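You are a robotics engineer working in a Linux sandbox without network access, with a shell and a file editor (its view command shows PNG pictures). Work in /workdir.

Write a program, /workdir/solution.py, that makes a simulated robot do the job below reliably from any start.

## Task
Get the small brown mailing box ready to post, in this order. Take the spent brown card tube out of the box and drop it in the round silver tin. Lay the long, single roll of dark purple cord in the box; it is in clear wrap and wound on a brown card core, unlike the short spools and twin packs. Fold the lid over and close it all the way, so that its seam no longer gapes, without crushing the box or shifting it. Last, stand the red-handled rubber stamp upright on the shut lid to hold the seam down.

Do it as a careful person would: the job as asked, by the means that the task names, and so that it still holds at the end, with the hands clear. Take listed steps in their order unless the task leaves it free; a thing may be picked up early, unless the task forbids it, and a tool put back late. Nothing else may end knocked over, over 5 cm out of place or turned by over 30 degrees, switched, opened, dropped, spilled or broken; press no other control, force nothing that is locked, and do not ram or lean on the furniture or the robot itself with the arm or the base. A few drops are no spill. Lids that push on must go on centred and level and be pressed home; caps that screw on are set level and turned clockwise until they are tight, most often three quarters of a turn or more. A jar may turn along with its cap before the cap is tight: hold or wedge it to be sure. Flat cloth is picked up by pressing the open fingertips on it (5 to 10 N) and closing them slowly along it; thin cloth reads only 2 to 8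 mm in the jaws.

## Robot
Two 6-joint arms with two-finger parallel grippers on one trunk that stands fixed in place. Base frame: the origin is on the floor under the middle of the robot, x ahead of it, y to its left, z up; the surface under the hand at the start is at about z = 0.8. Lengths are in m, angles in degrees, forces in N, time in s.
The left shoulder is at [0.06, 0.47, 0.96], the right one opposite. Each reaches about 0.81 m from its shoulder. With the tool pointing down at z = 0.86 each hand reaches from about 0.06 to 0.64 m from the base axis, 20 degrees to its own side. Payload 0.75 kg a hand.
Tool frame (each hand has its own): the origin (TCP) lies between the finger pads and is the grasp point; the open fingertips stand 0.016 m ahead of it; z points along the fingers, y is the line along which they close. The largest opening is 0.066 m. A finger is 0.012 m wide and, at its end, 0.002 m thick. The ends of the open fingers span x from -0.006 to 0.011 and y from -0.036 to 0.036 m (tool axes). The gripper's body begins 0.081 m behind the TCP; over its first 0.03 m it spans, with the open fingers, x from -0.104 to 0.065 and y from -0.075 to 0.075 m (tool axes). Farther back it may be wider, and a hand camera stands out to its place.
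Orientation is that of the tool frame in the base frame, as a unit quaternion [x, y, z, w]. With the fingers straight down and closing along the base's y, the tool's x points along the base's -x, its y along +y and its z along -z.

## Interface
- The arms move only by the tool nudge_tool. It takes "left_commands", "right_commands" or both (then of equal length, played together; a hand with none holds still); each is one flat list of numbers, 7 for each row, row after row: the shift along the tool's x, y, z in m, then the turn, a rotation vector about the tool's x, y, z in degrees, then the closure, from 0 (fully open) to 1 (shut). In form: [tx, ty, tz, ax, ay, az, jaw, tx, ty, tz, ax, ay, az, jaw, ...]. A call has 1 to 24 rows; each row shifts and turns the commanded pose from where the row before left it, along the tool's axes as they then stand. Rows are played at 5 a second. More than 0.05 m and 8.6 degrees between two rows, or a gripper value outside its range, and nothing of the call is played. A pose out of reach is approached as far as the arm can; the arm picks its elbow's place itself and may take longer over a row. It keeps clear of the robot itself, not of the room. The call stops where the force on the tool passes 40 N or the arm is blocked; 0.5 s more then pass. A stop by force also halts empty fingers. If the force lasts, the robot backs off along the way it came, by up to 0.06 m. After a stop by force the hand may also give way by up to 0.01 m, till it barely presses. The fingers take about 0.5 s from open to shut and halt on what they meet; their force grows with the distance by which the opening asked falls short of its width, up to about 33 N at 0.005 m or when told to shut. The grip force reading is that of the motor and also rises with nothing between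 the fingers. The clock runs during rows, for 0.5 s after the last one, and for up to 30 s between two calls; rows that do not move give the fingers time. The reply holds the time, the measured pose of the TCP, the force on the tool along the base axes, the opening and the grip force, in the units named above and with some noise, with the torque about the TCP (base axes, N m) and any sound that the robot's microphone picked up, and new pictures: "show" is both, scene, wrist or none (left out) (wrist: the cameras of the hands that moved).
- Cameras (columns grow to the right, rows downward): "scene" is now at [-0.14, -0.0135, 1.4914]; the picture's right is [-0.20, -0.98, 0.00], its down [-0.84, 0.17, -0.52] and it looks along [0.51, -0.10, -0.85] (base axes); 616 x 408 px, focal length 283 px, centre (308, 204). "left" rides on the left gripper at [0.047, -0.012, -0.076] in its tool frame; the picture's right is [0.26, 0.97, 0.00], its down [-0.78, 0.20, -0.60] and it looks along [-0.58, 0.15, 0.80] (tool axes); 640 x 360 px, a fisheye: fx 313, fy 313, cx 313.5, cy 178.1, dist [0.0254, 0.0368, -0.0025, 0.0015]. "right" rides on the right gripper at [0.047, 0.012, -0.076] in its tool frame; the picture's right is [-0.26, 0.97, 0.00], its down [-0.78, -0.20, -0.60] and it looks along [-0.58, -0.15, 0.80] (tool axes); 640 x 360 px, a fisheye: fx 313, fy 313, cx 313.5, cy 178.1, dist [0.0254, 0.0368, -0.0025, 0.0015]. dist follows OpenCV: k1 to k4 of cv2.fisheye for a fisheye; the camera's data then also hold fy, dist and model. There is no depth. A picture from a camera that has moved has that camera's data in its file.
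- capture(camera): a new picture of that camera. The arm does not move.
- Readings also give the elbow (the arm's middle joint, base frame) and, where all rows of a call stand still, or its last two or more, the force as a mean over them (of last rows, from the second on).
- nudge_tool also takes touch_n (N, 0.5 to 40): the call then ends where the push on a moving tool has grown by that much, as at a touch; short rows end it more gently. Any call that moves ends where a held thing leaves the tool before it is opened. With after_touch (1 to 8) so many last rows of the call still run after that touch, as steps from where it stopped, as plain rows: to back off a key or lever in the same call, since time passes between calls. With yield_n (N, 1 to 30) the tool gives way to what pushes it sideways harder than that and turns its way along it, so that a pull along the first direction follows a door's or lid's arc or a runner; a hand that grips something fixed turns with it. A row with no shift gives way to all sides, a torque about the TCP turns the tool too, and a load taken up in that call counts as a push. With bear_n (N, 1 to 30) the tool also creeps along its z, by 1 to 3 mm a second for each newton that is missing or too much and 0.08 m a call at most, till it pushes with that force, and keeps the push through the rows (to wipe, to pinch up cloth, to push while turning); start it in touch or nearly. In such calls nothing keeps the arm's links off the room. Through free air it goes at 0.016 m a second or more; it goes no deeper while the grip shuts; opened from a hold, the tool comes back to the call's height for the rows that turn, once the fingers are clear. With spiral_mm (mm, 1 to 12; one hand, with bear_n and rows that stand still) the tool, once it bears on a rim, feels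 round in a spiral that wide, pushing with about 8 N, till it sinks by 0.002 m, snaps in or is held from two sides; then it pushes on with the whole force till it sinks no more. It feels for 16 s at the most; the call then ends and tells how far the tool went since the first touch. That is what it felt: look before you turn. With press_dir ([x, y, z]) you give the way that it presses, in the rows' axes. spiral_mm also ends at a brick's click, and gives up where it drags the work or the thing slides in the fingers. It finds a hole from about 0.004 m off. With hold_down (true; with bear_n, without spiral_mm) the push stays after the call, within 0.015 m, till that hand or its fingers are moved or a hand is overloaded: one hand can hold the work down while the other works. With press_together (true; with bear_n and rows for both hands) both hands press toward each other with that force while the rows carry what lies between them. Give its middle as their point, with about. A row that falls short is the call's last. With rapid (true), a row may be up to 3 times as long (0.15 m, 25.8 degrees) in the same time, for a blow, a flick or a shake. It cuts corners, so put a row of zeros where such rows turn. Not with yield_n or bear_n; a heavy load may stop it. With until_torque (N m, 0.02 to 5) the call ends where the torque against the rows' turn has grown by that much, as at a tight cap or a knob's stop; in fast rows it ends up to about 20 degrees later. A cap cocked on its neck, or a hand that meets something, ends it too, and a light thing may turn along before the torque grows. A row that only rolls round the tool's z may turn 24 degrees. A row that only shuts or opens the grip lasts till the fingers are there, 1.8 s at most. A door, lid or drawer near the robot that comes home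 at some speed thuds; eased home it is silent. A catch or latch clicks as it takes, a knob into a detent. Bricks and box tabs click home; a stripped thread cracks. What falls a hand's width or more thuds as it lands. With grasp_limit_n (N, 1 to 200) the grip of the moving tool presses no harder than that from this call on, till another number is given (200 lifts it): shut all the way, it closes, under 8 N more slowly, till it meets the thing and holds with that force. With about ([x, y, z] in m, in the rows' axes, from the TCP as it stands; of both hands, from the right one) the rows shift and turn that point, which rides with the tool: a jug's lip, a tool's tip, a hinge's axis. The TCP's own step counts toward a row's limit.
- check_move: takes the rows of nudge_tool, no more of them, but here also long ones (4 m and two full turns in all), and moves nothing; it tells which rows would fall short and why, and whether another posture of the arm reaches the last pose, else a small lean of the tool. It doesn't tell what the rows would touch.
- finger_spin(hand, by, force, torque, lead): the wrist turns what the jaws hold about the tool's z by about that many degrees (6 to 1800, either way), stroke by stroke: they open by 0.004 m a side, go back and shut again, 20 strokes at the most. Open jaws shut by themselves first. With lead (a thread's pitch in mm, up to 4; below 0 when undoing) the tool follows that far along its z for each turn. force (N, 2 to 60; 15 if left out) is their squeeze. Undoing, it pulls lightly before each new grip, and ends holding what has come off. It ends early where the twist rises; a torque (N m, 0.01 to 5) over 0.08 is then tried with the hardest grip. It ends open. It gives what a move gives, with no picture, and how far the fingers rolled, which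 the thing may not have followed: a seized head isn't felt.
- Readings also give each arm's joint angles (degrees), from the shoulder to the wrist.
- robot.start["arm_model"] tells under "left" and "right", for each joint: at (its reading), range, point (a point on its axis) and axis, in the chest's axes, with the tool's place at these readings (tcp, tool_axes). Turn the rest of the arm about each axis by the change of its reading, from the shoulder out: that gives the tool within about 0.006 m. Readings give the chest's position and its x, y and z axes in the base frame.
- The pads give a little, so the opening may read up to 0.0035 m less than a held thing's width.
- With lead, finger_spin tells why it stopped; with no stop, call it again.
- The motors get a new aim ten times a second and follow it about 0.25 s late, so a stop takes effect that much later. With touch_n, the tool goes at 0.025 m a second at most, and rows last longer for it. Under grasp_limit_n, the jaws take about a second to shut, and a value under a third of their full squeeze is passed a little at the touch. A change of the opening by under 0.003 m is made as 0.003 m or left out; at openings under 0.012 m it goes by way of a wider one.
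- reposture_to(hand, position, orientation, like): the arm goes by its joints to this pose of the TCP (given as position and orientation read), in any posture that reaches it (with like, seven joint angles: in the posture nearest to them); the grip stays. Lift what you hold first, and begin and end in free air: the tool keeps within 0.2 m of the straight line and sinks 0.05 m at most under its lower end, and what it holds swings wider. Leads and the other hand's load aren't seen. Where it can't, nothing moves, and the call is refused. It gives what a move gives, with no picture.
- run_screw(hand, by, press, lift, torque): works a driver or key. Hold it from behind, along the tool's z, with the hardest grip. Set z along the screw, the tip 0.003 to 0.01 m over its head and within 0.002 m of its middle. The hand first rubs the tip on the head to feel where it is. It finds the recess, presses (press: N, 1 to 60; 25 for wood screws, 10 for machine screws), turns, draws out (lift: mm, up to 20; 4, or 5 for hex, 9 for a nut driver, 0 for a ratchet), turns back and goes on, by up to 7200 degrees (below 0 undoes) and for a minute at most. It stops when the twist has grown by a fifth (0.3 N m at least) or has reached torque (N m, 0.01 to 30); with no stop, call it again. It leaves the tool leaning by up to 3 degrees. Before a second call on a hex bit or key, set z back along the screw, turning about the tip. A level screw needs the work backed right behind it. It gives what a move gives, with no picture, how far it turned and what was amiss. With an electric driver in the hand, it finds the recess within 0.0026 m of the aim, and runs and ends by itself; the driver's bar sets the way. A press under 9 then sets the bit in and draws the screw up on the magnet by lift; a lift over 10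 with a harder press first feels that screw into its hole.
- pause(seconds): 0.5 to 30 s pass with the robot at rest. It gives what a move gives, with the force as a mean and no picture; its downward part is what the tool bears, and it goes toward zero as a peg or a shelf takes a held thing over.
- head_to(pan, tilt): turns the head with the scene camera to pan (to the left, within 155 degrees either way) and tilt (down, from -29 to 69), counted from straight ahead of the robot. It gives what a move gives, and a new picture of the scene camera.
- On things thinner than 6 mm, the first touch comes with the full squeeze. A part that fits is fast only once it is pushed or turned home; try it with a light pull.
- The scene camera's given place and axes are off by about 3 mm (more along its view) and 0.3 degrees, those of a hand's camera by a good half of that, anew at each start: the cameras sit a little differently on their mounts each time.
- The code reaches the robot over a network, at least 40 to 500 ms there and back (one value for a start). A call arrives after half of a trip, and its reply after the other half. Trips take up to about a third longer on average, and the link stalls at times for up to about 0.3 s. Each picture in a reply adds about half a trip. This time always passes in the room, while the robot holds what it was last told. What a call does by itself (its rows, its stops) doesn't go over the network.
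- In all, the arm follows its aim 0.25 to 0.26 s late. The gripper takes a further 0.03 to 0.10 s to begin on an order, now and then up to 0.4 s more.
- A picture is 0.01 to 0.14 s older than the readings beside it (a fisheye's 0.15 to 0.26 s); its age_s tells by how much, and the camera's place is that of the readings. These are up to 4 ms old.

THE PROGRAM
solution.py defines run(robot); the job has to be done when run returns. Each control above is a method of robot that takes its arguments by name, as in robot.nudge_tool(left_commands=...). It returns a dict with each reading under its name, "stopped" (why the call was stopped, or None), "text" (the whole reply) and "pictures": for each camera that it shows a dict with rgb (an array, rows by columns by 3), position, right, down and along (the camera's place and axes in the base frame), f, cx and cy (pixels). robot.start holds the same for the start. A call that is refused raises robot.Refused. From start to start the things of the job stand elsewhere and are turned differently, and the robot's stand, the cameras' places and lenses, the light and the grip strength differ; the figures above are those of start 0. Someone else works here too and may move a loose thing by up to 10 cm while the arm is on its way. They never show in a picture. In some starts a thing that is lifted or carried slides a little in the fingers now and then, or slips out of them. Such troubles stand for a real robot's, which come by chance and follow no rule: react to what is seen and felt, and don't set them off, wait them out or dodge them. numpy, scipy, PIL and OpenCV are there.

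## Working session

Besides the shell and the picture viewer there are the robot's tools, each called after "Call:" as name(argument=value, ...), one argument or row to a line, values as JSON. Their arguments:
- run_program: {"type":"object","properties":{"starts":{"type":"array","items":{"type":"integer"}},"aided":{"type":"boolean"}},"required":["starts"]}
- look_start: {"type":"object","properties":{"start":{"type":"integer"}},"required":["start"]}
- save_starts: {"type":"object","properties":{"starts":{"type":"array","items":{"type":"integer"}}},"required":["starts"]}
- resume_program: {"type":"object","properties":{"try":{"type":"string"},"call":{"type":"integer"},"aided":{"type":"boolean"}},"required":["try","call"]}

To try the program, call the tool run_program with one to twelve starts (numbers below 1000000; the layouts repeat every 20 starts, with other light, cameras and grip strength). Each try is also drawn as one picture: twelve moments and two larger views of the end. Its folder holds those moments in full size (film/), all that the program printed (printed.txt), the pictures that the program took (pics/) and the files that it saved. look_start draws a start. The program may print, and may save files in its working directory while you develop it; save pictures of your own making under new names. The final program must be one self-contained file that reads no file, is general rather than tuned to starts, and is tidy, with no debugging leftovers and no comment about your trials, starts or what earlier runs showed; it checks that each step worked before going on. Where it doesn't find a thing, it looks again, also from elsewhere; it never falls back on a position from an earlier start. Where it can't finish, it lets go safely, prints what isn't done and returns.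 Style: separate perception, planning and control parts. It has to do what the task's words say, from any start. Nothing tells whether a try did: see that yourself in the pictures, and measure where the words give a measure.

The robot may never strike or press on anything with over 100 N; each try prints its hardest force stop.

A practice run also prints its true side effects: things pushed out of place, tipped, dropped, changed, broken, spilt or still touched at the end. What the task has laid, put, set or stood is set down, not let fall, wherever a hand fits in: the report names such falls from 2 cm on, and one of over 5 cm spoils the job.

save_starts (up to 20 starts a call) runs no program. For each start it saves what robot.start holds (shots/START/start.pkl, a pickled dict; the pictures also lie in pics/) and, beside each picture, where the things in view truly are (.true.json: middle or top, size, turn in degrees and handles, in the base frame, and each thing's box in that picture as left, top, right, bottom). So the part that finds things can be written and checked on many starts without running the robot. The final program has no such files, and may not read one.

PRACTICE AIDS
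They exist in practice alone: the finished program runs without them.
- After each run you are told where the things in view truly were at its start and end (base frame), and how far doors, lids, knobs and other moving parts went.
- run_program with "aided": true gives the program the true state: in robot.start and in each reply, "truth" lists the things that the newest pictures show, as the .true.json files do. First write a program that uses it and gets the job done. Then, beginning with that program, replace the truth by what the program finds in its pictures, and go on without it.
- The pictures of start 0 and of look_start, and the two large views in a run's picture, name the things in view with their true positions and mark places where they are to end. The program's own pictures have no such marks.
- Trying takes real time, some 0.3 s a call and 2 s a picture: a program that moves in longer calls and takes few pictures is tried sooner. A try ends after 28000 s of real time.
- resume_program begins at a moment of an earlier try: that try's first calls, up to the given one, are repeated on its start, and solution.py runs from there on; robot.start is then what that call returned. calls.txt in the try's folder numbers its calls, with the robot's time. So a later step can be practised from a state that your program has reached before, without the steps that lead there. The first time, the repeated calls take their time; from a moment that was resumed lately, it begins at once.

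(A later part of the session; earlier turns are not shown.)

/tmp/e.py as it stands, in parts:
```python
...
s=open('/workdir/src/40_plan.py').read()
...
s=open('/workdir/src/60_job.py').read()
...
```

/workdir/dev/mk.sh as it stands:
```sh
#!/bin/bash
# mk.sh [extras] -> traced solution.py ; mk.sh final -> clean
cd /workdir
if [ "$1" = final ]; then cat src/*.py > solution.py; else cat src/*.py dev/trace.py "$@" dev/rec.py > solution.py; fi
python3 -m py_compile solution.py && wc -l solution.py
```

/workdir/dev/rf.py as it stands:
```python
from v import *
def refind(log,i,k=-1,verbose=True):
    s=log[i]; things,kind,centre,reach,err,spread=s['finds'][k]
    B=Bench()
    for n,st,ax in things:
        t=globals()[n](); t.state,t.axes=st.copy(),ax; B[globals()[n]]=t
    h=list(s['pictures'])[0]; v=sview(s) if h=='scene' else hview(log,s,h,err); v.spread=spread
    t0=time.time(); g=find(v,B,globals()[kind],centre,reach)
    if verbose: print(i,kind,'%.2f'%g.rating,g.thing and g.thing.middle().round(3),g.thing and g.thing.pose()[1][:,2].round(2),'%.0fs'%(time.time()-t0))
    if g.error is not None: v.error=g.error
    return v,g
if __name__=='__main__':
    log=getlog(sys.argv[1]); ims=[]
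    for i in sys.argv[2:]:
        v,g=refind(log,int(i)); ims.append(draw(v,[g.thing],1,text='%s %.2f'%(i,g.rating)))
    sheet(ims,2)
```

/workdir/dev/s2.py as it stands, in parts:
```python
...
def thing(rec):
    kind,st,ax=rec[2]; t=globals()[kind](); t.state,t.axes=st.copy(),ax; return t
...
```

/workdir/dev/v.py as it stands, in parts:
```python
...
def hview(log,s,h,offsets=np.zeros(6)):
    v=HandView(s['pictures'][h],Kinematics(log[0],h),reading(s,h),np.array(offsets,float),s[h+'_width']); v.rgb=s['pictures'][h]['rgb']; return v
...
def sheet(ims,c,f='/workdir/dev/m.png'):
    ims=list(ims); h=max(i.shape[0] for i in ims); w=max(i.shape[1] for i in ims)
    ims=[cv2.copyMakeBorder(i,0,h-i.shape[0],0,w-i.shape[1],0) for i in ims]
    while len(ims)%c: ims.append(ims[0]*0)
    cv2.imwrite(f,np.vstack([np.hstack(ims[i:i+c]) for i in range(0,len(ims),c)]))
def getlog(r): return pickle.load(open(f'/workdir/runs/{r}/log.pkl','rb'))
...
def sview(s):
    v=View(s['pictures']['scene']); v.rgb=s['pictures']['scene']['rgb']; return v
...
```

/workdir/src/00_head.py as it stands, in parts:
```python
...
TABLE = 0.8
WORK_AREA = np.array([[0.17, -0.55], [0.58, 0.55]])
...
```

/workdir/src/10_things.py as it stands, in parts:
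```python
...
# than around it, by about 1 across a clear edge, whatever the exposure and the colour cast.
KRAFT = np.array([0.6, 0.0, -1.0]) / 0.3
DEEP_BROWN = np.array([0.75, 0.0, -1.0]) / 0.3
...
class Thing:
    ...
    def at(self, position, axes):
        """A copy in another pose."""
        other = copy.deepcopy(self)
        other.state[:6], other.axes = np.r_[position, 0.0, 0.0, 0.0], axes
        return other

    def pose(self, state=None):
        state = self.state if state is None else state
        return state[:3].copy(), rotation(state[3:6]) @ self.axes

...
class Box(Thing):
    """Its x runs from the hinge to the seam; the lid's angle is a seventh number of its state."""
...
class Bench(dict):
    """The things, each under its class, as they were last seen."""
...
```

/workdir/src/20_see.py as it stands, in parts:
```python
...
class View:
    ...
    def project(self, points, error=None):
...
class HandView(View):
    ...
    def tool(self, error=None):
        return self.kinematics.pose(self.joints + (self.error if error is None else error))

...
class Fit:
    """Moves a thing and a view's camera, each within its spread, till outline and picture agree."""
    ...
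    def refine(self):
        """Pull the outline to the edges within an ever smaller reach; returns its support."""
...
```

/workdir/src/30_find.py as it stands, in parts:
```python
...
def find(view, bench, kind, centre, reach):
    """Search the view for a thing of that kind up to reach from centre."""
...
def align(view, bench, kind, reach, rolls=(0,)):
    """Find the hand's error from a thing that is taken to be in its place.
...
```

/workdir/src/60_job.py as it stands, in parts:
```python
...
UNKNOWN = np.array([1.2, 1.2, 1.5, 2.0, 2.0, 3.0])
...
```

```bash
cd /workdir/dev; cat > t4.py <<'E'
from rf import *
log=getlog('023_start131')
rgb=log[68]['pictures']['scene']['rgb']
v=sview(log[68])
p=v.project(np.array([.39,0,.84])); print(p); y=int(p[1])
for x in list(range(280,292))+list(range(324,340)): print(x,rgb[y,x],'%.2f'%(v.logs[y,x]@KRAFT),'%.2f'%(v.logs[y,x]@[1,0,-1]/.3),'%.2f'%(v.logs[y,x]@[1,-1,0]/.1))
ims=[cv2.resize(rgb[y-28:y+28,275:345,::-1],None,fx=9,fy=9,interpolation=cv2.INTER_NEAREST)]
t=(v.logs@KRAFT)[y-28:y+28,275:345]; t=np.uint8(255*(t-t.min())/np.ptp(t)); ims.append(cv2.resize(np.dstack([t]*3),None,fx=9,fy=9,interpolation=cv2.INTER_NEAREST))
sheet(ims,2)
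E
python3 t4.py
```

```text
[307.52033939 201.71714615]
280 [196 184 151] -6.26 0.83 0.62
281 [192 180 148] -6.24 0.83 0.63
282 [189 177 146] -6.24 0.81 0.61
283 [190 179 150] -6.18 0.79 0.61
284 [142 132 107] -5.72 0.94 0.73
285 [77 68 45] -4.70 1.44 1.15
286 [72 58 32] -4.59 1.66 1.44
287 [192 172 135] -5.65 1.27 1.21
288 [209 183 139] -5.85 1.30 1.26
289 [204 177 130] -5.75 1.40 1.35
290 [207 180 132] -5.71 1.44 1.39
291 [203 175 127] -5.68 1.47 1.43
324 [163 139  97] -5.23 1.62 1.52
325 [159 135  94] -5.20 1.63 1.53
326 [157 134  93] -5.19 1.63 1.52
327 [155 132  93] -5.25 1.55 1.47
328 [156 136 102] -5.27 1.43 1.34
329 [89 76 49] -4.96 1.42 1.25
330 [99 89 68] -5.06 1.20 1.02
331 [104  95  75] -5.27 1.03 0.86
332 [109 100  79] -5.34 1.00 0.82
333 [105  95  74] -5.29 1.03 0.85
334 [99 90 69] -5.24 1.05 0.84
335 [106  97  75] -5.33 1.02 0.79
336 [118 109  86] -5.45 0.98 0.75
337 [115 106  83] -5.44 1.00 0.76
338 [111 102  78] -5.42 1.00 0.75
339 [109 101  80] -5.58 0.85 0.62
```

View /workdir/dev/m.png

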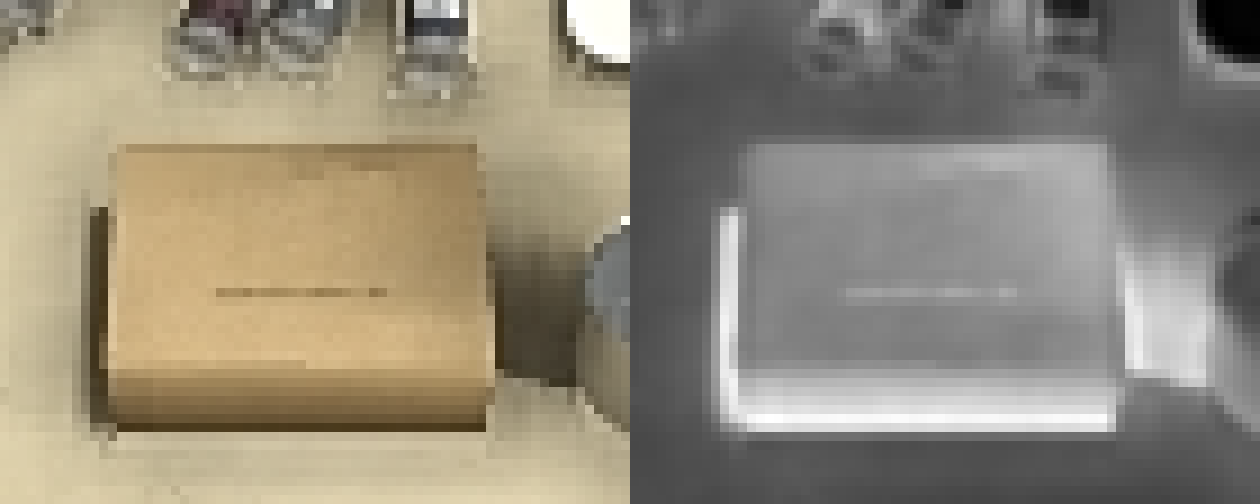

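```bash
cd /workdir/dev; cat > k1.py <<'E'
from rf import *
import glob,os
ws=[float(x) for x in sys.argv[1:]]
runs=[os.path.basename(r) for r in sorted(glob.glob('/workdir/runs/02[023]*')+glob.glob('/workdir/runs/019*'))]
res={w:[] for w in ws}
for r in runs:
    log=getlog(r)
    hv=[(i,x) for i,s in enumerate(log) if 'scene' in s['pictures'] for x in s.get('seen',[]) if x[0]=='find' and x[2] and x[2][0]=='Box']
    op=[h for h in hv if h[1][2][1][6]>60][:3]; sh=[h for h in hv if h[1][2][1][6]<30][:1]
    for w in ws:
        tone=np.array([w,0,-1.])/.3
        Box.PARTS=tuple(p._replace(tone=tone) for p in Box.PARTS)
        for i,x in op+sh:
            t=Box(); t.state,t.axes=x[2][1].copy(),x[2][2]; v=sview(log[i]); out=[]
            for dy in (-.008,0,.008):
                u=t.at(t.pose()[0]+[0,dy,0],t.pose()[1]); u.spread=np.array(Box.SPREAD); out.append((Fit(v,u).refine(),u.state[1],u.angle))
            out=np.array(out); b=out[out[:,0].argmax()]; rival=max([o[0] for o in out if abs(o[1]-b[1])>.004],default=0)
            res[w].append((t.angle<30,b[0],b[0]-rival,b[2]))
for w in ws:
    a=np.array(res[w],float)
    for shut in (0,1):
        b=a[a[:,0]==shut]; print(w,'shut' if shut else 'open',len(b),'rating min/p10/med',np.percentile(b[:,1],[0,10,50]).round(2),'margin',np.percentile(b[:,2],[0,10,50]).round(2),'angle',np.percentile(b[:,3],[0,10,50,90,100]).round(1))
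E
(python3 k1.py 0.6 0.75 > /tmp/a.txt &  python3 k1.py 0.88 1.0 > /tmp/b.txt; wait); cat /tmp/a.txt /tmp/b.txt
```

```text
0.6 open 108 rating min/p10/med [0.73 0.78 0.88] margin [0.73 0.78 0.88] angle [ 96.  109.6 111.3 112.  112.7]
0.6 shut 35 rating min/p10/med [0.71 0.75 0.85] margin [0.05 0.06 0.75] angle [-1.4 -0.8 -0.3  0.5  9.7]
0.75 open 108 rating min/p10/med [0.74 0.82 0.89] margin [0.74 0.82 0.89] angle [ 96.1 109.6 111.4 112.1 112.8]
0.75 shut 35 rating min/p10/med [0.67 0.75 0.88] margin [0.06 0.12 0.85] angle [-1.4 -0.8 -0.3  0.6  9.8]
0.88 open 108 rating min/p10/med [0.73 0.83 0.92] margin [0.73 0.83 0.92] angle [ 96.3 109.8 111.4 112.1 112.8]
0.88 shut 35 rating min/p10/med [0.74 0.82 0.91] margin [0.08 0.12 0.91] angle [-1.4 -0.8 -0.2  0.6  9.8]
1.0 open 108 rating min/p10/med [0.75 0.85 0.94] margin [0.75 0.85 0.94] angle [ 96.4 110.  111.5 112.1 112.8]
1.0 shut 35 rating min/p10/med [0.84 0.87 0.98] margin [0.1  0.13 0.98] angle [-1.3 -0.7 -0.2  0.6  9.8]
```

```bash
cd /workdir/dev; cat > k2.py <<'E'
from rf import *
import glob,os
ws=[float(x) for x in sys.argv[1:]]
runs=[os.path.basename(r) for r in sorted(glob.glob('/workdir/runs/02[023]*')+glob.glob('/workdir/runs/019*'))]
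res={w:[] for w in ws}
for r in runs:
    log=getlog(r); rng=np.random.default_rng(1)
    hv=[(i,x) for i,s in enumerate(log) for x in s.get('seen',[]) if x[0]=='align' and x[2] and x[2][0]=='Box' and x[1]>.4]
    hv=[h for h in hv if h[1][2][1][6]>60][:4]+[h for h in hv if h[1][2][1][6]<30][:2]
    for i,x in hv:
        j=i
        while not (set(log[j]['pictures'])&{'left','right'}): j-=1
        h=list(log[j]['pictures'])[0]; noise=rng.normal(size=6)*.5
        for w in ws:
            tone=np.array([w,0,-1.])/.3
            Box.PARTS=tuple(p._replace(tone=tone) for p in Box.PARTS)
            t=Box(); t.state,t.axes=x[2][1].copy(),x[2][2]; v=hview(log,log[j],h,x[3]+noise); v.spread=UNKNOWN
            g=align(v,Bench({Box:t}),Box,.02)
            res[w].append((t.angle<30,g.rating,np.linalg.norm(v.tool(g.error)[0]-v.tool(x[3])[0])*1e3,g.thing.angle))
for w in ws:
    a=np.array(res[w],float)
    for shut in (0,1):
        b=a[a[:,0]==shut]; print(w,'shut' if shut else 'open',len(b),'rating',np.percentile(b[:,1],[0,3,10,50]).round(2),'moved',np.percentile(b[:,2],[50,90,97,100]).round(1),'angle',np.percentile(b[:,3],[0,10,50,90,97]).round(1))
E
(python3 k2.py 0.6 0.75 > /tmp/a.txt &  python3 k2.py 0.88 1.0 > /tmp/b.txt; wait); cat /tmp/a.txt /tmp/b.txt
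```

```text
0.6 open 142 rating [0.51 0.72 0.8  0.91] moved [0.6 1.7 3.2 8.2] angle [ 94.7 109.6 110.6 111.8 114.3]
0.6 shut 60 rating [0.5  0.57 0.6  0.9 ] moved [1.2 2.1 3.7 5.6] angle [-3.6 -2.1 -1.1  0.3  4.2]
0.75 open 142 rating [0.55 0.73 0.84 0.94] moved [0.7 2.2 3.3 5.7] angle [105.5 109.8 110.6 111.7 113.7]
0.75 shut 60 rating [0.49 0.57 0.59 0.92] moved [1.  1.9 3.2 5.7] angle [-3.6 -2.1 -1.   0.2  3.9]
0.88 open 142 rating [0.58 0.78 0.87 0.95] moved [0.7 2.5 5.5 6. ] angle [106.  109.9 110.6 111.7 112.4]
0.88 shut 60 rating [0.5  0.56 0.58 0.94] moved [1.1 1.9 2.4 4.2] angle [-3.6 -2.  -1.   0.3  3.9]
1.0 open 142 rating [0.58 0.81 0.9  0.97] moved [0.9 2.8 5.4 6. ] angle [106.4 110.1 110.7 111.9 112.9]
1.0 shut 60 rating [0.5  0.56 0.57 0.97] moved [ 1.1  2.1  2.8 38.6] angle [-3.7 -1.9 -0.8  0.7  9.9]
```

```bash
cd /workdir/dev; sed -i 's|^KRAFT = np.array(\[0.6, 0.0, -1.0\]) / 0.3|KRAFT = np.array([0.9, 0.0, -1.0]) / 0.3|' ../src/10_things.py; cat > k3.py <<'E'
from rf import *
import glob,os
runs=[os.path.basename(r) for r in sorted(glob.glob('/workdir/runs/02[023]*')+glob.glob('/workdir/runs/019*'))]
out=[]
for r in runs[int(sys.argv[1])::2]:
    log=getlog(r); i=[i for i,s in enumerate(log) if s.get('seen')][0]; x=log[i]['seen'][0]
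    g=find(sview(log[i]),Bench(),Box,np.r_[WORK_AREA.mean(0),TABLE],1.)
    out.append('%s %.2f>%.2f %s'%(r[9:],x[1],g.rating,((g.thing.state[:2]-x[2][1][:2])*1e3).round().astype(int)))
print(' | '.join(out))
E
(python3 k3.py 0 > /tmp/a.txt &  python3 k3.py 1 > /tmp/b.txt; wait); cat /tmp/a.txt /tmp/b.txt;  python3 rf.py 023_start131 68 71 74
```

```text
100 0.80>0.87 [0 0] | 102 0.84>0.94 [0 0] | 106 0.78>0.85 [0 0] | 110 0.96>0.96 [0 0] | 117 0.89>0.95 [0 0] | 40 0.83>0.85 [0 0] | 44 0.84>0.85 [0 0] | 49 0.93>0.90 [0 0] | 40 0.80>0.86 [0 0] | 61 0.86>0.95 [1 0] | 63 0.84>0.90 [0 0] | 68 0.91>0.93 [0 0] | 120 0.87>0.87 [0 0] | 122 0.90>0.98 [0 0] | 124 0.88>0.93 [0 0] | 126 0.87>0.94 [0 0] | 128 0.96>0.96 [0 0] | 130 0.97>0.97 [0 0]
101 0.85>0.85 [0 0] | 104 0.84>0.87 [0 0] | 109 0.96>0.96 [1 0] | 115 0.94>0.94 [0 0] | 118 0.98>0.98 [0 0] | 41 0.86>0.96 [0 0] | 46 0.80>0.87 [1 0] | 57 0.91>0.94 [0 0] | 60 0.88>0.91 [0 0] | 62 0.87>0.87 [0 0] | 65 0.97>0.97 [0 0] | 75 0.95>0.95 [0 0] | 121 0.86>0.92 [0 0] | 123 0.88>0.87 [ 0 -1] | 125 0.97>0.97 [0 0] | 127 0.86>0.89 [0 0] | 129 0.93>0.93 [0 0] | 131 0.86>0.87 [0 0]
68 Box 0.67 [0.392 0.008 0.821] [-0. -0.  1.] 0s
71 Box 0.77 [ 0.392 -0.     0.821] [-0.  0.  1.] 0s
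74 Box 0.80 [ 0.392 -0.     0.821] [-0.  0.  1.] 0s
```

```bash
cd /workdir; bash dev/mk.sh
```

```text
1726 solution.py
```

Call:
run_program(
  starts=[132,133,134,135,136,137,138,139,151,131],
)

```text
start 132: the program ran to its end; ended at 236 s after 83 calls; force stops 0; side effects: none; picture: runs/024_start132/film.png
truly, at the start (base frame, m): spent card core middle [0.39, 0.0, 0.825], turned -90.0 degrees; scrap tin top [0.463, -0.249, 0.804], turned 11.0 degrees; wrapped purple cone middle [0.444, 0.176, 0.815], turned -90.0 degrees; mailing box top [0.39, 0.0, 0.804], turned 90.0 degrees; mailing box lid middle [0.318, 0.0, 0.901], turned to 110.0 degrees (shut 0.0, open 115.0); rubber stamp middle [0.344, -0.172, 0.839], turned 25.0 degrees; mailing box top top [0.314, 0.0, 0.905], turned 90.0 degrees; kraft mailing box middle [0.39, 0.0, 0.821], turned 90.0 degrees; scrap tin middle [0.463, -0.249, 0.825], turned 11.0 degrees; bench scale tare button middle [0.544, -0.255, 0.819], slid to -0.0 (shut 0.0, open 0.002); whale-fall blue cord spool middle [0.603, 0.089, 0.922], turned -90.0 degrees; prussian blue cord spool middle [0.603, 0.118, 0.922], turned -90.0 degrees; jade blue cord spool middle [0.603, 0.059, 0.922], turned -90.0 degrees; iceland blue cord spool middle [0.603, 0.148, 0.922], turned -90.0 degrees; kraft sample tray middle [0.62, 0.08, 0.944], turned -90.0 degrees; moonlight blue cord spool middle [0.632, 0.088, 0.956], turned -90.0 degrees
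truly, at the end (base frame, m): spent card core middle [0.46, -0.253, 0.825], turned 179.0 degrees; scrap tin top [0.464, -0.25, 0.804], turned 11.0 degrees; wrapped purple cone middle [0.391, -0.013, 0.818], turned -178.0 degrees; mailing box top [0.394, 0.001, 0.804], turned 90.0 degrees; mailing box lid middle [0.403, 0.001, 0.842], turned to -0.0 degrees (shut 0.0, open 115.0); rubber stamp middle [0.415, 0.001, 0.883], turned 40.0 degrees; mailing box top top [0.409, 0.001, 0.844], turned 90.0 degrees; sponge middle [0.32, -0.6, 0.816]; scrap tin middle [0.464, -0.25, 0.825], turned 11.0 degrees; wrapped ivory spool middle [0.554, 0.443, 0.814], turned 46.0 degrees; wrapped coral spool middle [0.538, 0.336, 0.814], turned 72.0 degrees; red cord sample sachet middle [0.55, -0.565, 0.801], turned -86.0 degrees; wrapped lilac spool middle [0.527, 0.291, 0.814], turned 174.0 degrees; blue cord cone middle [0.605, 0.5, 0.862], turned -90.0 degrees; green cord sample sachet middle [0.54, -0.645, 0.801], turned -96.0 degrees; bench scale tare button middle [0.544, -0.255, 0.819], slid to -0.0 (shut 0.0, open 0.002)
truly, parts that move: mailing box lid turns from 0 (shut) to 115 (open) degrees: 110 at the start, -0 to 110.3 on the way, -0 at the end; bench scale tare button slides from 0 (shut) to 2 (open) mm: -0 at the start, -0 to -0 on the way, -0 at the end; spray bottle trigger turns from 0 (shut) to 20 (open) degrees: -0 at the start, -0 to -0 on the way, -0 at the end
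! 56 None ['heard: thud']
The box is ready to post.

start 133: the program ran to its end; ended at 760 s after 327 calls; force stops 0; side effects: none; picture: runs/024_start133/film.png
truly, at the start (base frame, m): spent card core middle [0.39, 0.0, 0.825], turned -90.0 degrees; scrap tin top [0.463, -0.257, 0.804], turned 7.0 degrees; wrapped purple cone middle [0.444, 0.176, 0.815], turned -90.0 degrees; mailing box top [0.39, 0.0, 0.804], turned 90.0 degrees; mailing box lid middle [0.318, 0.0, 0.901], turned to 110.0 degrees (shut 0.0, open 115.0); rubber stamp middle [0.343, -0.354, 0.839], turned -114.0 degrees; mailing box top top [0.314, 0.0, 0.905], turned 90.0 degrees; scrap tin middle [0.463, -0.257, 0.825], turned 7.0 degrees; kraft mailing box middle [0.39, 0.0, 0.821], turned 90.0 degrees; bench scale tare button middle [0.544, -0.255, 0.819], slid to -0.0 (shut 0.0, open 0.002); jade blue cord spool middle [0.603, 0.059, 0.922], turned -90.0 degrees; whale-fall blue cord spool middle [0.603, 0.089, 0.922], turned -90.0 degrees; prussian blue cord spool middle [0.603, 0.118, 0.922], turned -90.0 degrees; iceland blue cord spool middle [0.603, 0.148, 0.922], turned -90.0 degrees; navy twin pack middle [0.562, -0.06, 0.814], turned -93.0 degrees; kraft sample tray middle [0.62, 0.08, 0.944], turned -90.0 degrees
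truly, at the end (base frame, m): spent card core middle [0.458, -0.258, 0.825], turned -177.0 degrees; scrap tin top [0.463, -0.257, 0.804], turned 6.0 degrees; mailing box top [0.372, -0.01, 0.804], turned 74.0 degrees; mailing box lid middle [0.381, -0.012, 0.842], turned to -0.0 degrees (shut 0.0, open 115.0); rubber stamp middle [0.39, -0.013, 0.883], turned -84.0 degrees; mailing box top top [0.386, -0.014, 0.844], turned 74.0 degrees; sponge middle [0.32, -0.6, 0.816]; scrap tin middle [0.463, -0.257, 0.825], turned 6.0 degrees; spray bottle trigger middle [0.388, -0.807, 1.025], turned to -0.0 degrees (shut 0.0, open 20.0); wrapped ivory spool middle [0.554, 0.444, 0.814], turned 46.0 degrees; wrapped coral spool middle [0.538, 0.336, 0.814], turned 72.0 degrees; wrapped lilac spool middle [0.527, 0.292, 0.814], turned 174.0 degrees; blue cord cone middle [0.605, 0.5, 0.862], turned -90.0 degrees; red cord sample sachet middle [0.55, -0.565, 0.801], turned -86.0 degrees; blossom twin pack middle [0.585, 0.389, 0.814], turned -52.0 degrees; green cord sample sachet middle [0.54, -0.645, 0.801], turned -96.0 degrees
truly, parts that move: mailing box lid turns from 0 (shut) to 115 (open) degrees: 110 at the start, -0 to 115 on the way, -0 at the end; bench scale tare button slides from 0 (shut) to 2 (open) mm: -0 at the start, -0 to -0 on the way, -0 at the end; spray bottle trigger turns from 0 (shut) to 20 (open) degrees: -0 at the start, -0 to -0 on the way, -0 at the end
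! 40 stopped in row 8 (left hand): the held thing left the tool; the commanded pose is now the measured one []
! 267 stopped in row 4 (right hand): the held thing left the tool; the commanded pose is now the measured one []
! 300 None ['heard: thud']
The box is ready to post.

start 134: the program ran to its end; ended at 448 s after 128 calls; force stops 0; side effects: pack cone was dropped, not set down; picture: runs/024_start134/film.png
truly, at the start (base frame, m): spent card core middle [0.39, 0.0, 0.825], turned -90.0 degrees; scrap tin top [0.395, -0.237, 0.804], turned 3.0 degrees; wrapped purple cone middle [0.444, 0.176, 0.815], turned -90.0 degrees; mailing box top [0.39, 0.0, 0.804], turned 90.0 degrees; mailing box lid middle [0.318, 0.0, 0.901], turned to 110.0 degrees (shut 0.0, open 115.0); rubber stamp middle [0.451, -0.36, 0.839], turned 31.0 degrees; mailing box top top [0.314, 0.0, 0.905], turned 90.0 degrees; scrap tin middle [0.395, -0.237, 0.825], turned 3.0 degrees; kraft mailing box middle [0.39, 0.0, 0.821], turned 90.0 degrees; bench scale tare button middle [0.544, -0.255, 0.819], slid to -0.0 (shut 0.0, open 0.002); navy twin pack middle [0.562, -0.06, 0.814], turned -93.0 degrees; whale-fall blue cord spool middle [0.603, 0.089, 0.922], turned -90.0 degrees; prussian blue cord spool middle [0.603, 0.118, 0.922], turned -90.0 degrees; jade blue cord spool middle [0.603, 0.059, 0.922], turned -90.0 degrees; iceland blue cord spool middle [0.603, 0.148, 0.922], turned -90.0 degrees; moonlight blue cord spool middle [0.632, 0.088, 0.956], turned -90.0 degrees
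truly, at the end (base frame, m): spent card core middle [0.388, -0.239, 0.825], turned -176.0 degrees; wrapped purple cone middle [0.362, 0.052, 0.815], turned -9.0 degrees; mailing box lid middle [0.307, 0.042, 0.9], turned to 112.2 degrees (shut 0.0, open 115.0); rubber stamp middle [0.451, -0.36, 0.839], turned 31.0 degrees; mailing box top top [0.302, 0.042, 0.905], turned 86.0 degrees; sponge middle [0.32, -0.6, 0.816]; scrap tin middle [0.395, -0.237, 0.825], turned 4.0 degrees; wrapped coral spool middle [0.538, 0.336, 0.814], turned 72.0 degrees; wrapped ivory spool middle [0.554, 0.444, 0.814], turned 46.0 degrees; empty bobbin middle [0.535, 0.545, 0.822], turned 110.0 degrees; wrapped lilac spool middle [0.527, 0.292, 0.814], turned 174.0 degrees; blossom twin pack middle [0.585, 0.389, 0.814], turned -52.0 degrees; blue cord cone middle [0.605, 0.5, 0.862], turned -90.0 degrees; red cord sample sachet middle [0.55, -0.565, 0.801], turned -86.0 degrees; clear pack of orange cord middle [0.587, 0.264, 0.815], turned -90.0 degrees; green cord sample sachet middle [0.54, -0.645, 0.801], turned -96.0 degrees
truly, parts that move: mailing box lid turns from 0 (shut) to 115 (open) degrees: 110 at the start, 110 to 112.2 on the way, 112.2 at the end; bench scale tare button slides from 0 (shut) to 2 (open) mm: -0 at the start, -0 to -0 on the way, -0 at the end
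! 38 stopped in row 5 (left hand): the held thing left the tool; the commanded pose is now the measured one []
! 57 stopped in row 1 (left hand): the held thing left the tool; the commanded pose is now the measured one []
Stopped: the roll of cord is nowhere to be seen.
Not done: lay the roll of cord in the box; close the lid; stand the stamp on the lid.

start 135: the program ran to its end; ended at 275 s after 89 calls; force stops 0; side effects: none; picture: runs/024_start135/film.png
truly, at the start (base frame, m): spent card core middle [0.39, 0.05, 0.825], turned -90.0 degrees; scrap tin top [0.296, -0.128, 0.804], turned -77.0 degrees; wrapped purple cone middle [0.444, 0.226, 0.815], turned -90.0 degrees; mailing box top [0.39, 0.05, 0.804], turned 90.0 degrees; mailing box lid middle [0.318, 0.05, 0.901], turned to 110.0 degrees (shut 0.0, open 115.0); rubber stamp middle [0.394, -0.27, 0.839], turned 16.0 degrees; mailing box top top [0.314, 0.05, 0.905], turned 90.0 degrees; scrap tin middle [0.296, -0.128, 0.825], turned -77.0 degrees; iceland blue cord spool middle [0.603, 0.198, 0.922], turned -90.0 degrees; prussian blue cord spool middle [0.603, 0.168, 0.922], turned -90.0 degrees; whale-fall blue cord spool middle [0.603, 0.139, 0.922], turned -90.0 degrees; sea blue cord spool middle [0.632, 0.197, 0.956], turned -90.0 degrees; wave blue cord spool middle [0.632, 0.168, 0.956], turned -90.0 degrees; jade blue cord spool middle [0.603, 0.109, 0.922], turned -90.0 degrees; kraft mailing box middle [0.39, 0.05, 0.821], turned 90.0 degrees; moonlight blue cord spool middle [0.632, 0.138, 0.956], turned -90.0 degrees
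truly, at the end (base frame, m): spent card core middle [0.301, -0.121, 0.815], turned 155.0 degrees; scrap tin top [0.296, -0.128, 0.804], turned -77.0 degrees; mailing box top [0.391, 0.048, 0.804], turned 90.0 degrees; mailing box lid middle [0.4, 0.048, 0.842], turned to -0.0 degrees (shut 0.0, open 115.0); rubber stamp middle [0.413, 0.056, 0.883], turned 63.0 degrees; mailing box top top [0.406, 0.048, 0.844], turned 90.0 degrees; sponge middle [0.32, -0.55, 0.816]; spray bottle trigger middle [0.388, -0.757, 1.025], turned to -0.0 degrees (shut 0.0, open 20.0); scrap tin middle [0.296, -0.128, 0.825], turned -77.0 degrees; wrapped coral spool middle [0.538, 0.386, 0.814], turned 72.0 degrees; wrapped lilac spool middle [0.527, 0.341, 0.814], turned 174.0 degrees; red cord sample sachet middle [0.55, -0.515, 0.801], turned -86.0 degrees; wrapped ivory spool middle [0.554, 0.493, 0.814], turned 46.0 degrees; spray bottle middle [0.42, -0.775, 0.935], turned -30.0 degrees; empty bobbin middle [0.535, 0.595, 0.822], turned 110.0 degrees; green cord sample sachet middle [0.54, -0.595, 0.801], turned -96.0 degrees
truly, parts that move: mailing box lid turns from 0 (shut) to 115 (open) degrees: 110 at the start, -0 to 110.4 on the way, -0 at the end; bench scale tare button slides from 0 (shut) to 2 (open) mm: -0 at the start, -0 to -0 on the way, -0 at the end; spray bottle trigger turns from 0 (shut) to 20 (open) degrees: -0 at the start, -0 to -0 on the way, -0 at the end
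The box is ready to post.

start 136: the program ran to its end; ended at 248 s after 90 calls; force stops 0; side effects: none; picture: runs/024_start136/film.png
truly, at the start (base frame, m): spent card core middle [0.39, 0.0, 0.825], turned -90.0 degrees; scrap tin top [0.408, -0.288, 0.804], turned 116.0 degrees; wrapped purple cone middle [0.444, 0.176, 0.815], turned -90.0 degrees; mailing box top [0.39, 0.0, 0.804], turned 90.0 degrees; mailing box lid middle [0.318, 0.0, 0.901], turned to 110.0 degrees (shut 0.0, open 115.0); rubber stamp middle [0.329, -0.186, 0.839], turned -121.0 degrees; mailing box top top [0.314, 0.0, 0.905], turned 90.0 degrees; kraft mailing box middle [0.39, 0.0, 0.821], turned 90.0 degrees; prussian blue cord spool middle [0.603, 0.118, 0.922], turned -90.0 degrees; whale-fall blue cord spool middle [0.603, 0.089, 0.922], turned -90.0 degrees; iceland blue cord spool middle [0.603, 0.148, 0.922], turned -90.0 degrees; jade blue cord spool middle [0.603, 0.059, 0.922], turned -90.0 degrees; scrap tin middle [0.408, -0.288, 0.825], turned 116.0 degrees; wave blue cord spool middle [0.632, 0.118, 0.956], turned -90.0 degrees; kraft sample tray middle [0.62, 0.08, 0.944], turned -90.0 degrees; moonlight blue cord spool middle [0.632, 0.088, 0.956], turned -90.0 degrees
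truly, at the end (base frame, m): spent card core middle [0.398, -0.292, 0.825], turned -180.0 degrees; scrap tin top [0.408, -0.288, 0.804], turned 116.0 degrees; mailing box lid middle [0.399, -0.001, 0.842], turned to -0.0 degrees (shut 0.0, open 115.0); rubber stamp middle [0.409, 0.001, 0.883], turned -107.0 degrees; mailing box top top [0.405, -0.001, 0.844], turned 90.0 degrees; sponge middle [0.32, -0.6, 0.816]; scrap tin middle [0.408, -0.288, 0.825], turned 116.0 degrees; spray bottle trigger middle [0.388, -0.807, 1.025], turned to -0.0 degrees (shut 0.0, open 20.0); empty bobbin middle [0.535, 0.545, 0.822], turned 110.0 degrees; empty bobbin middle [0.525, 0.59, 0.822], turned 70.0 degrees; wrapped ivory spool middle [0.554, 0.444, 0.814], turned 46.0 degrees; wrapped coral spool middle [0.538, 0.336, 0.814], turned 72.0 degrees; wrapped lilac spool middle [0.527, 0.292, 0.814], turned 174.0 degrees; red cord sample sachet middle [0.55, -0.565, 0.801], turned -86.0 degrees; blue cord cone middle [0.605, 0.5, 0.862], turned -90.0 degrees; blossom twin pack middle [0.585, 0.389, 0.814], turned -52.0 degrees
truly, parts that move: mailing box lid turns from 0 (shut) to 115 (open) degrees: 110 at the start, -0 to 110.2 on the way, -0 at the end; spray bottle trigger turns from 0 (shut) to 20 (open) degrees: -0 at the start, -0 to -0 on the way, -0 at the end; bench scale tare button slides from 0 (shut) to 2 (open) mm: -0 at the start, -0 to -0 on the way, -0 at the end
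The box is ready to post.

start 137: the program ran to its end; ended at 250 s after 85 calls; force stops 0; side effects: none; picture: runs/024_start137/film.png
truly, at the start (base frame, m): spent card core middle [0.39, 0.05, 0.825], turned -90.0 degrees; scrap tin top [0.417, -0.159, 0.804], turned 1.0 degrees; wrapped purple cone middle [0.444, 0.226, 0.815], turned -90.0 degrees; mailing box top [0.39, 0.05, 0.804], turned 90.0 degrees; mailing box lid middle [0.318, 0.05, 0.901], turned to 110.0 degrees (shut 0.0, open 115.0); rubber stamp middle [0.346, -0.078, 0.839], turned 81.0 degrees; mailing box top top [0.314, 0.05, 0.905], turned 90.0 degrees; kraft mailing box middle [0.39, 0.05, 0.821], turned 90.0 degrees; scrap tin middle [0.417, -0.159, 0.825], turned 1.0 degrees; prussian blue cord spool middle [0.603, 0.168, 0.922], turned -90.0 degrees; whale-fall blue cord spool middle [0.603, 0.139, 0.922], turned -90.0 degrees; iceland blue cord spool middle [0.603, 0.198, 0.922], turned -90.0 degrees; jade blue cord spool middle [0.603, 0.109, 0.922], turned -90.0 degrees; wave blue cord spool middle [0.632, 0.168, 0.956], turned -90.0 degrees; moonlight blue cord spool middle [0.632, 0.138, 0.956], turned -90.0 degrees; kraft sample tray middle [0.62, 0.13, 0.944], turned -90.0 degrees
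truly, at the end (base frame, m): spent card core middle [0.424, -0.154, 0.815], turned 123.0 degrees; mailing box top [0.391, 0.05, 0.804], turned 90.0 degrees; mailing box lid middle [0.4, 0.05, 0.842], turned to -0.0 degrees (shut 0.0, open 115.0); rubber stamp middle [0.409, 0.047, 0.883], turned 95.0 degrees; mailing box top top [0.406, 0.05, 0.844], turned 90.0 degrees; sponge middle [0.32, -0.55, 0.816]; spray bottle trigger middle [0.388, -0.757, 1.025], turned to -0.0 degrees (shut 0.0, open 20.0); wrapped coral spool middle [0.538, 0.386, 0.814], turned 72.0 degrees; wrapped lilac spool middle [0.527, 0.341, 0.814], turned 174.0 degrees; spray bottle middle [0.42, -0.775, 0.935], turned -30.0 degrees; red cord sample sachet middle [0.55, -0.515, 0.801], turned -86.0 degrees; wrapped ivory spool middle [0.554, 0.493, 0.814], turned 46.0 degrees; green cord sample sachet middle [0.54, -0.595, 0.801], turned -96.0 degrees; scrap tin middle [0.417, -0.159, 0.825], turned 1.0 degrees; blossom twin pack middle [0.585, 0.439, 0.814], turned -52.0 degrees; blue cord cone middle [0.605, 0.55, 0.862], turned -90.0 degrees
truly, parts that move: mailing box lid turns from 0 (shut) to 115 (open) degrees: 110 at the start, -0 to 110.1 on the way, -0 at the end; bench scale tare button slides from 0 (shut) to 2 (open) mm: -0 at the start, -0 to -0 on the way, -0 at the end; spray bottle trigger turns from 0 (shut) to 20 (open) degrees: -0 at the start, -0 to -0 on the way, -0 at the end
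! 58 None ['heard: thud']
The box is ready to post.

start 138: the program ran to its end; ended at 248 s after 87 calls; force stops 0; side effects: none; picture: runs/024_start138/film.png
truly, at the start (base frame, m): spent card core middle [0.39, 0.05, 0.825], turned -90.0 degrees; scrap tin top [0.421, -0.076, 0.804], turned 13.0 degrees; wrapped purple cone middle [0.444, 0.226, 0.815], turned -90.0 degrees; mailing box top [0.39, 0.05, 0.804], turned 90.0 degrees; mailing box lid middle [0.318, 0.05, 0.901], turned to 110.0 degrees (shut 0.0, open 115.0); rubber stamp middle [0.38, -0.212, 0.839], turned 82.0 degrees; mailing box top top [0.314, 0.05, 0.905], turned 90.0 degrees; scrap tin middle [0.421, -0.076, 0.825], turned 13.0 degrees; kraft mailing box middle [0.39, 0.05, 0.821], turned 90.0 degrees; prussian blue cord spool middle [0.603, 0.168, 0.922], turned -90.0 degrees; iceland blue cord spool middle [0.603, 0.198, 0.922], turned -90.0 degrees; whale-fall blue cord spool middle [0.603, 0.139, 0.922], turned -90.0 degrees; jade blue cord spool middle [0.603, 0.109, 0.922], turned -90.0 degrees; wave blue cord spool middle [0.632, 0.168, 0.956], turned -90.0 degrees; sea blue cord spool middle [0.632, 0.197, 0.956], turned -90.0 degrees; moonlight blue cord spool middle [0.632, 0.138, 0.956], turned -90.0 degrees
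truly, at the end (base frame, m): spent card core middle [0.428, -0.077, 0.825], turned -39.0 degrees; mailing box lid middle [0.41, 0.049, 0.842], turned to -0.0 degrees (shut 0.0, open 115.0); rubber stamp middle [0.421, 0.053, 0.883], turned 82.0 degrees; mailing box top top [0.416, 0.049, 0.844], turned 90.0 degrees; sponge middle [0.32, -0.55, 0.816]; spray bottle trigger middle [0.388, -0.757, 1.025], turned to -0.0 degrees (shut 0.0, open 20.0); wrapped coral spool middle [0.538, 0.386, 0.814], turned 72.0 degrees; wrapped lilac spool middle [0.527, 0.341, 0.814], turned 174.0 degrees; wrapped ivory spool middle [0.554, 0.493, 0.814], turned 46.0 degrees; red cord sample sachet middle [0.55, -0.515, 0.801], turned -86.0 degrees; spray bottle middle [0.42, -0.775, 0.935], turned -30.0 degrees; green cord sample sachet middle [0.54, -0.595, 0.801], turned -96.0 degrees; blossom twin pack middle [0.585, 0.439, 0.814], turned -52.0 degrees; blue cord cone middle [0.605, 0.55, 0.862], turned -90.0 degrees
truly, parts that move: mailing box lid turns from 0 (shut) to 115 (open) degrees: 110 at the start, -0 to 112.7 on the way, -0 at the end; bench scale tare button slides from 0 (shut) to 2 (open) mm: -0 at the start, -0 to -0 on the way, -0 at the end; spray bottle trigger turns from 0 (shut) to 20 (open) degrees: -0 at the start, -0 to -0 on the way, -0 at the end
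The box is ready to post.

start 139: the program ran to its end; ended at 267 s after 86 calls; force stops 0; side effects: none; picture: runs/024_start139/film.png
truly, at the start (base frame, m): spent card core middle [0.39, 0.05, 0.825], turned -90.0 degrees; scrap tin top [0.319, -0.092, 0.804], turned 7.0 degrees; wrapped purple cone middle [0.444, 0.226, 0.815], turned -90.0 degrees; mailing box top [0.39, 0.05, 0.804], turned 90.0 degrees; mailing box lid middle [0.318, 0.05, 0.901], turned to 110.0 degrees (shut 0.0, open 115.0); rubber stamp middle [0.344, -0.358, 0.839], turned 59.0 degrees; mailing box top top [0.314, 0.05, 0.905], turned 90.0 degrees; scrap tin middle [0.319, -0.092, 0.825], turned 7.0 degrees; kraft mailing box middle [0.39, 0.05, 0.821], turned 90.0 degrees; bench scale tare button middle [0.544, -0.205, 0.819], slid to -0.0 (shut 0.0, open 0.002); prussian blue cord spool middle [0.603, 0.168, 0.922], turned -90.0 degrees; iceland blue cord spool middle [0.603, 0.198, 0.922], turned -90.0 degrees; whale-fall blue cord spool middle [0.603, 0.139, 0.922], turned -90.0 degrees; jade blue cord spool middle [0.603, 0.109, 0.922], turned -90.0 degrees; wave blue cord spool middle [0.632, 0.168, 0.956], turned -90.0 degrees; sea blue cord spool middle [0.632, 0.197, 0.956], turned -90.0 degrees
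truly, at the end (base frame, m): spent card core middle [0.315, -0.096, 0.825], turned -125.0 degrees; scrap tin top [0.319, -0.092, 0.804], turned 7.0 degrees; mailing box top [0.39, 0.049, 0.804], turned 90.0 degrees; mailing box lid middle [0.399, 0.049, 0.842], turned to -0.0 degrees (shut 0.0, open 115.0); rubber stamp middle [0.414, 0.052, 0.883], turned 73.0 degrees; mailing box top top [0.405, 0.049, 0.844], turned 90.0 degrees; sponge middle [0.32, -0.55, 0.816]; spray bottle trigger middle [0.388, -0.757, 1.025], turned to -0.0 degrees (shut 0.0, open 20.0); wrapped coral spool middle [0.538, 0.386, 0.814], turned 72.0 degrees; wrapped lilac spool middle [0.527, 0.342, 0.814], turned 174.0 degrees; wrapped ivory spool middle [0.554, 0.494, 0.814], turned 46.0 degrees; red cord sample sachet middle [0.55, -0.515, 0.801], turned -86.0 degrees; spray bottle middle [0.42, -0.775, 0.935], turned -30.0 degrees; empty bobbin middle [0.535, 0.595, 0.822], turned 110.0 degrees; green cord sample sachet middle [0.54, -0.595, 0.801], turned -96.0 degrees; empty bobbin middle [0.525, 0.64, 0.822], turned 70.0 degrees
truly, parts that move: mailing box lid turns from 0 (shut) to 115 (open) degrees: 110 at the start, -0 to 110.2 on the way, -0 at the end; bench scale tare button slides from 0 (shut) to 2 (open) mm: -0 at the start, -0 to -0 on the way, -0 at the end; spray bottle trigger turns from 0 (shut) to 20 (open) degrees: -0 at the start, -0 to -0 on the way, -0 at the end
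The box is ready to post.

start 151: the program ran to its end; ended at 274 s after 86 calls; force stops 0; side effects: none; picture: runs/024_start151/film.png
truly, at the start (base frame, m): spent card core middle [0.39, 0.0, 0.825], turned -90.0 degrees; scrap tin top [0.374, -0.141, 0.804], turned 151.0 degrees; wrapped purple cone middle [0.444, 0.176, 0.815], turned -90.0 degrees; mailing box top [0.39, 0.0, 0.804], turned 90.0 degrees; mailing box lid middle [0.318, 0.0, 0.901], turned to 110.0 degrees (shut 0.0, open 115.0); rubber stamp middle [0.259, -0.251, 0.839], turned -40.0 degrees; mailing box top top [0.314, 0.0, 0.905], turned 90.0 degrees; kraft mailing box middle [0.39, 0.0, 0.821], turned 90.0 degrees; scrap tin middle [0.374, -0.141, 0.825], turned 151.0 degrees; whale-fall blue cord spool middle [0.603, 0.089, 0.922], turned -90.0 degrees; jade blue cord spool middle [0.603, 0.059, 0.922], turned -90.0 degrees; prussian blue cord spool middle [0.603, 0.118, 0.922], turned -90.0 degrees; iceland blue cord spool middle [0.603, 0.148, 0.922], turned -90.0 degrees; kraft sample tray middle [0.62, 0.08, 0.944], turned -90.0 degrees; moonlight blue cord spool middle [0.632, 0.088, 0.956], turned -90.0 degrees; wave blue cord spool middle [0.632, 0.118, 0.956], turned -90.0 degrees
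truly, at the end (base frame, m): spent card core middle [0.37, -0.144, 0.825], turned -167.0 degrees; scrap tin top [0.374, -0.141, 0.804], turned 151.0 degrees; wrapped purple cone middle [0.39, -0.011, 0.818], turned 180.0 degrees; mailing box top [0.391, 0.001, 0.804], turned 90.0 degrees; mailing box lid middle [0.4, 0.001, 0.842], turned to -0.0 degrees (shut 0.0, open 115.0); rubber stamp middle [0.412, 0.005, 0.883], turned -25.0 degrees; mailing box top top [0.406, 0.001, 0.844], turned 90.0 degrees; sponge middle [0.32, -0.6, 0.816]; spray bottle trigger middle [0.388, -0.807, 1.025], turned to -0.0 degrees (shut 0.0, open 20.0); wrapped ivory spool middle [0.554, 0.443, 0.814], turned 46.0 degrees; wrapped coral spool middle [0.538, 0.336, 0.814], turned 72.0 degrees; scrap tin middle [0.374, -0.141, 0.825], turned 151.0 degrees; wrapped lilac spool middle [0.527, 0.291, 0.814], turned 174.0 degrees; red cord sample sachet middle [0.55, -0.565, 0.801], turned -86.0 degrees; blue cord cone middle [0.605, 0.5, 0.862], turned -90.0 degrees; blossom twin pack middle [0.585, 0.389, 0.814], turned -52.0 degrees
truly, parts that move: mailing box lid turns from 0 (shut) to 115 (open) degrees: 110 at the start, -0 to 110.1 on the way, -0 at the end; bench scale tare button slides from 0 (shut) to 2 (open) mm: -0 at the start, -0 to -0 on the way, -0 at the end; spray bottle trigger turns from 0 (shut) to 20 (open) degrees: -0 at the start, -0 to -0 on the way, -0 at the end
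The box is ready to post.

start 131: the program ran to its end; ended at 253 s after 82 calls; force stops 0; side effects: none; picture: runs/024_start131/film.png
truly, at the start (base frame, m): spent card core middle [0.39, 0.0, 0.825], turned -90.0 degrees; scrap tin top [0.374, -0.141, 0.804], turned 151.0 degrees; wrapped purple cone middle [0.444, 0.176, 0.815], turned -90.0 degrees; mailing box top [0.39, 0.0, 0.804], turned 90.0 degrees; mailing box lid middle [0.318, 0.0, 0.901], turned to 110.0 degrees (shut 0.0, open 115.0); rubber stamp middle [0.259, -0.251, 0.839], turned -40.0 degrees; mailing box top top [0.314, 0.0, 0.905], turned 90.0 degrees; scrap tin middle [0.374, -0.141, 0.825], turned 151.0 degrees; kraft mailing box middle [0.39, 0.0, 0.821], turned 90.0 degrees; whale-fall blue cord spool middle [0.603, 0.089, 0.922], turned -90.0 degrees; prussian blue cord spool middle [0.603, 0.118, 0.922], turned -90.0 degrees; jade blue cord spool middle [0.603, 0.059, 0.922], turned -90.0 degrees; iceland blue cord spool middle [0.603, 0.148, 0.922], turned -90.0 degrees; bench scale tare button middle [0.544, -0.255, 0.819], slid to -0.0 (shut 0.0, open 0.002); kraft sample tray middle [0.62, 0.08, 0.944], turned -90.0 degrees; moonlight blue cord spool middle [0.632, 0.088, 0.956], turned -90.0 degrees
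truly, at the end (base frame, m): spent card core middle [0.367, -0.147, 0.825], turned -164.0 degrees; scrap tin top [0.374, -0.141, 0.804], turned 151.0 degrees; wrapped purple cone middle [0.389, -0.013, 0.818], turned -179.0 degrees; mailing box top [0.393, 0.0, 0.804], turned 90.0 degrees; mailing box lid middle [0.403, 0.0, 0.842], turned to -0.0 degrees (shut 0.0, open 115.0); rubber stamp middle [0.414, 0.004, 0.883], turned -25.0 degrees; mailing box top top [0.408, 0.0, 0.844], turned 90.0 degrees; sponge middle [0.32, -0.6, 0.816]; wrapped ivory spool middle [0.554, 0.444, 0.814], turned 46.0 degrees; wrapped coral spool middle [0.538, 0.336, 0.814], turned 72.0 degrees; scrap tin middle [0.374, -0.141, 0.825], turned 151.0 degrees; wrapped lilac spool middle [0.527, 0.292, 0.814], turned 174.0 degrees; red cord sample sachet middle [0.55, -0.565, 0.801], turned -86.0 degrees; blue cord cone middle [0.605, 0.5, 0.862], turned -90.0 degrees; blossom twin pack middle [0.585, 0.389, 0.814], turned -52.0 degrees; bench scale tare button middle [0.544, -0.255, 0.819], slid to -0.0 (shut 0.0, open 0.002)
truly, parts that move: mailing box lid turns from 0 (shut) to 115 (open) degrees: 110 at the start, -0 to 110.8 on the way, -0 at the end; bench scale tare button slides from 0 (shut) to 2 (open) mm: -0 at the start, -0 to -0 on the way, -0 at the end; spray bottle trigger turns from 0 (shut) to 20 (open) degrees: -0 at the start, -0 to -0 on the way, -0 at the end
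The box is ready to post.
```

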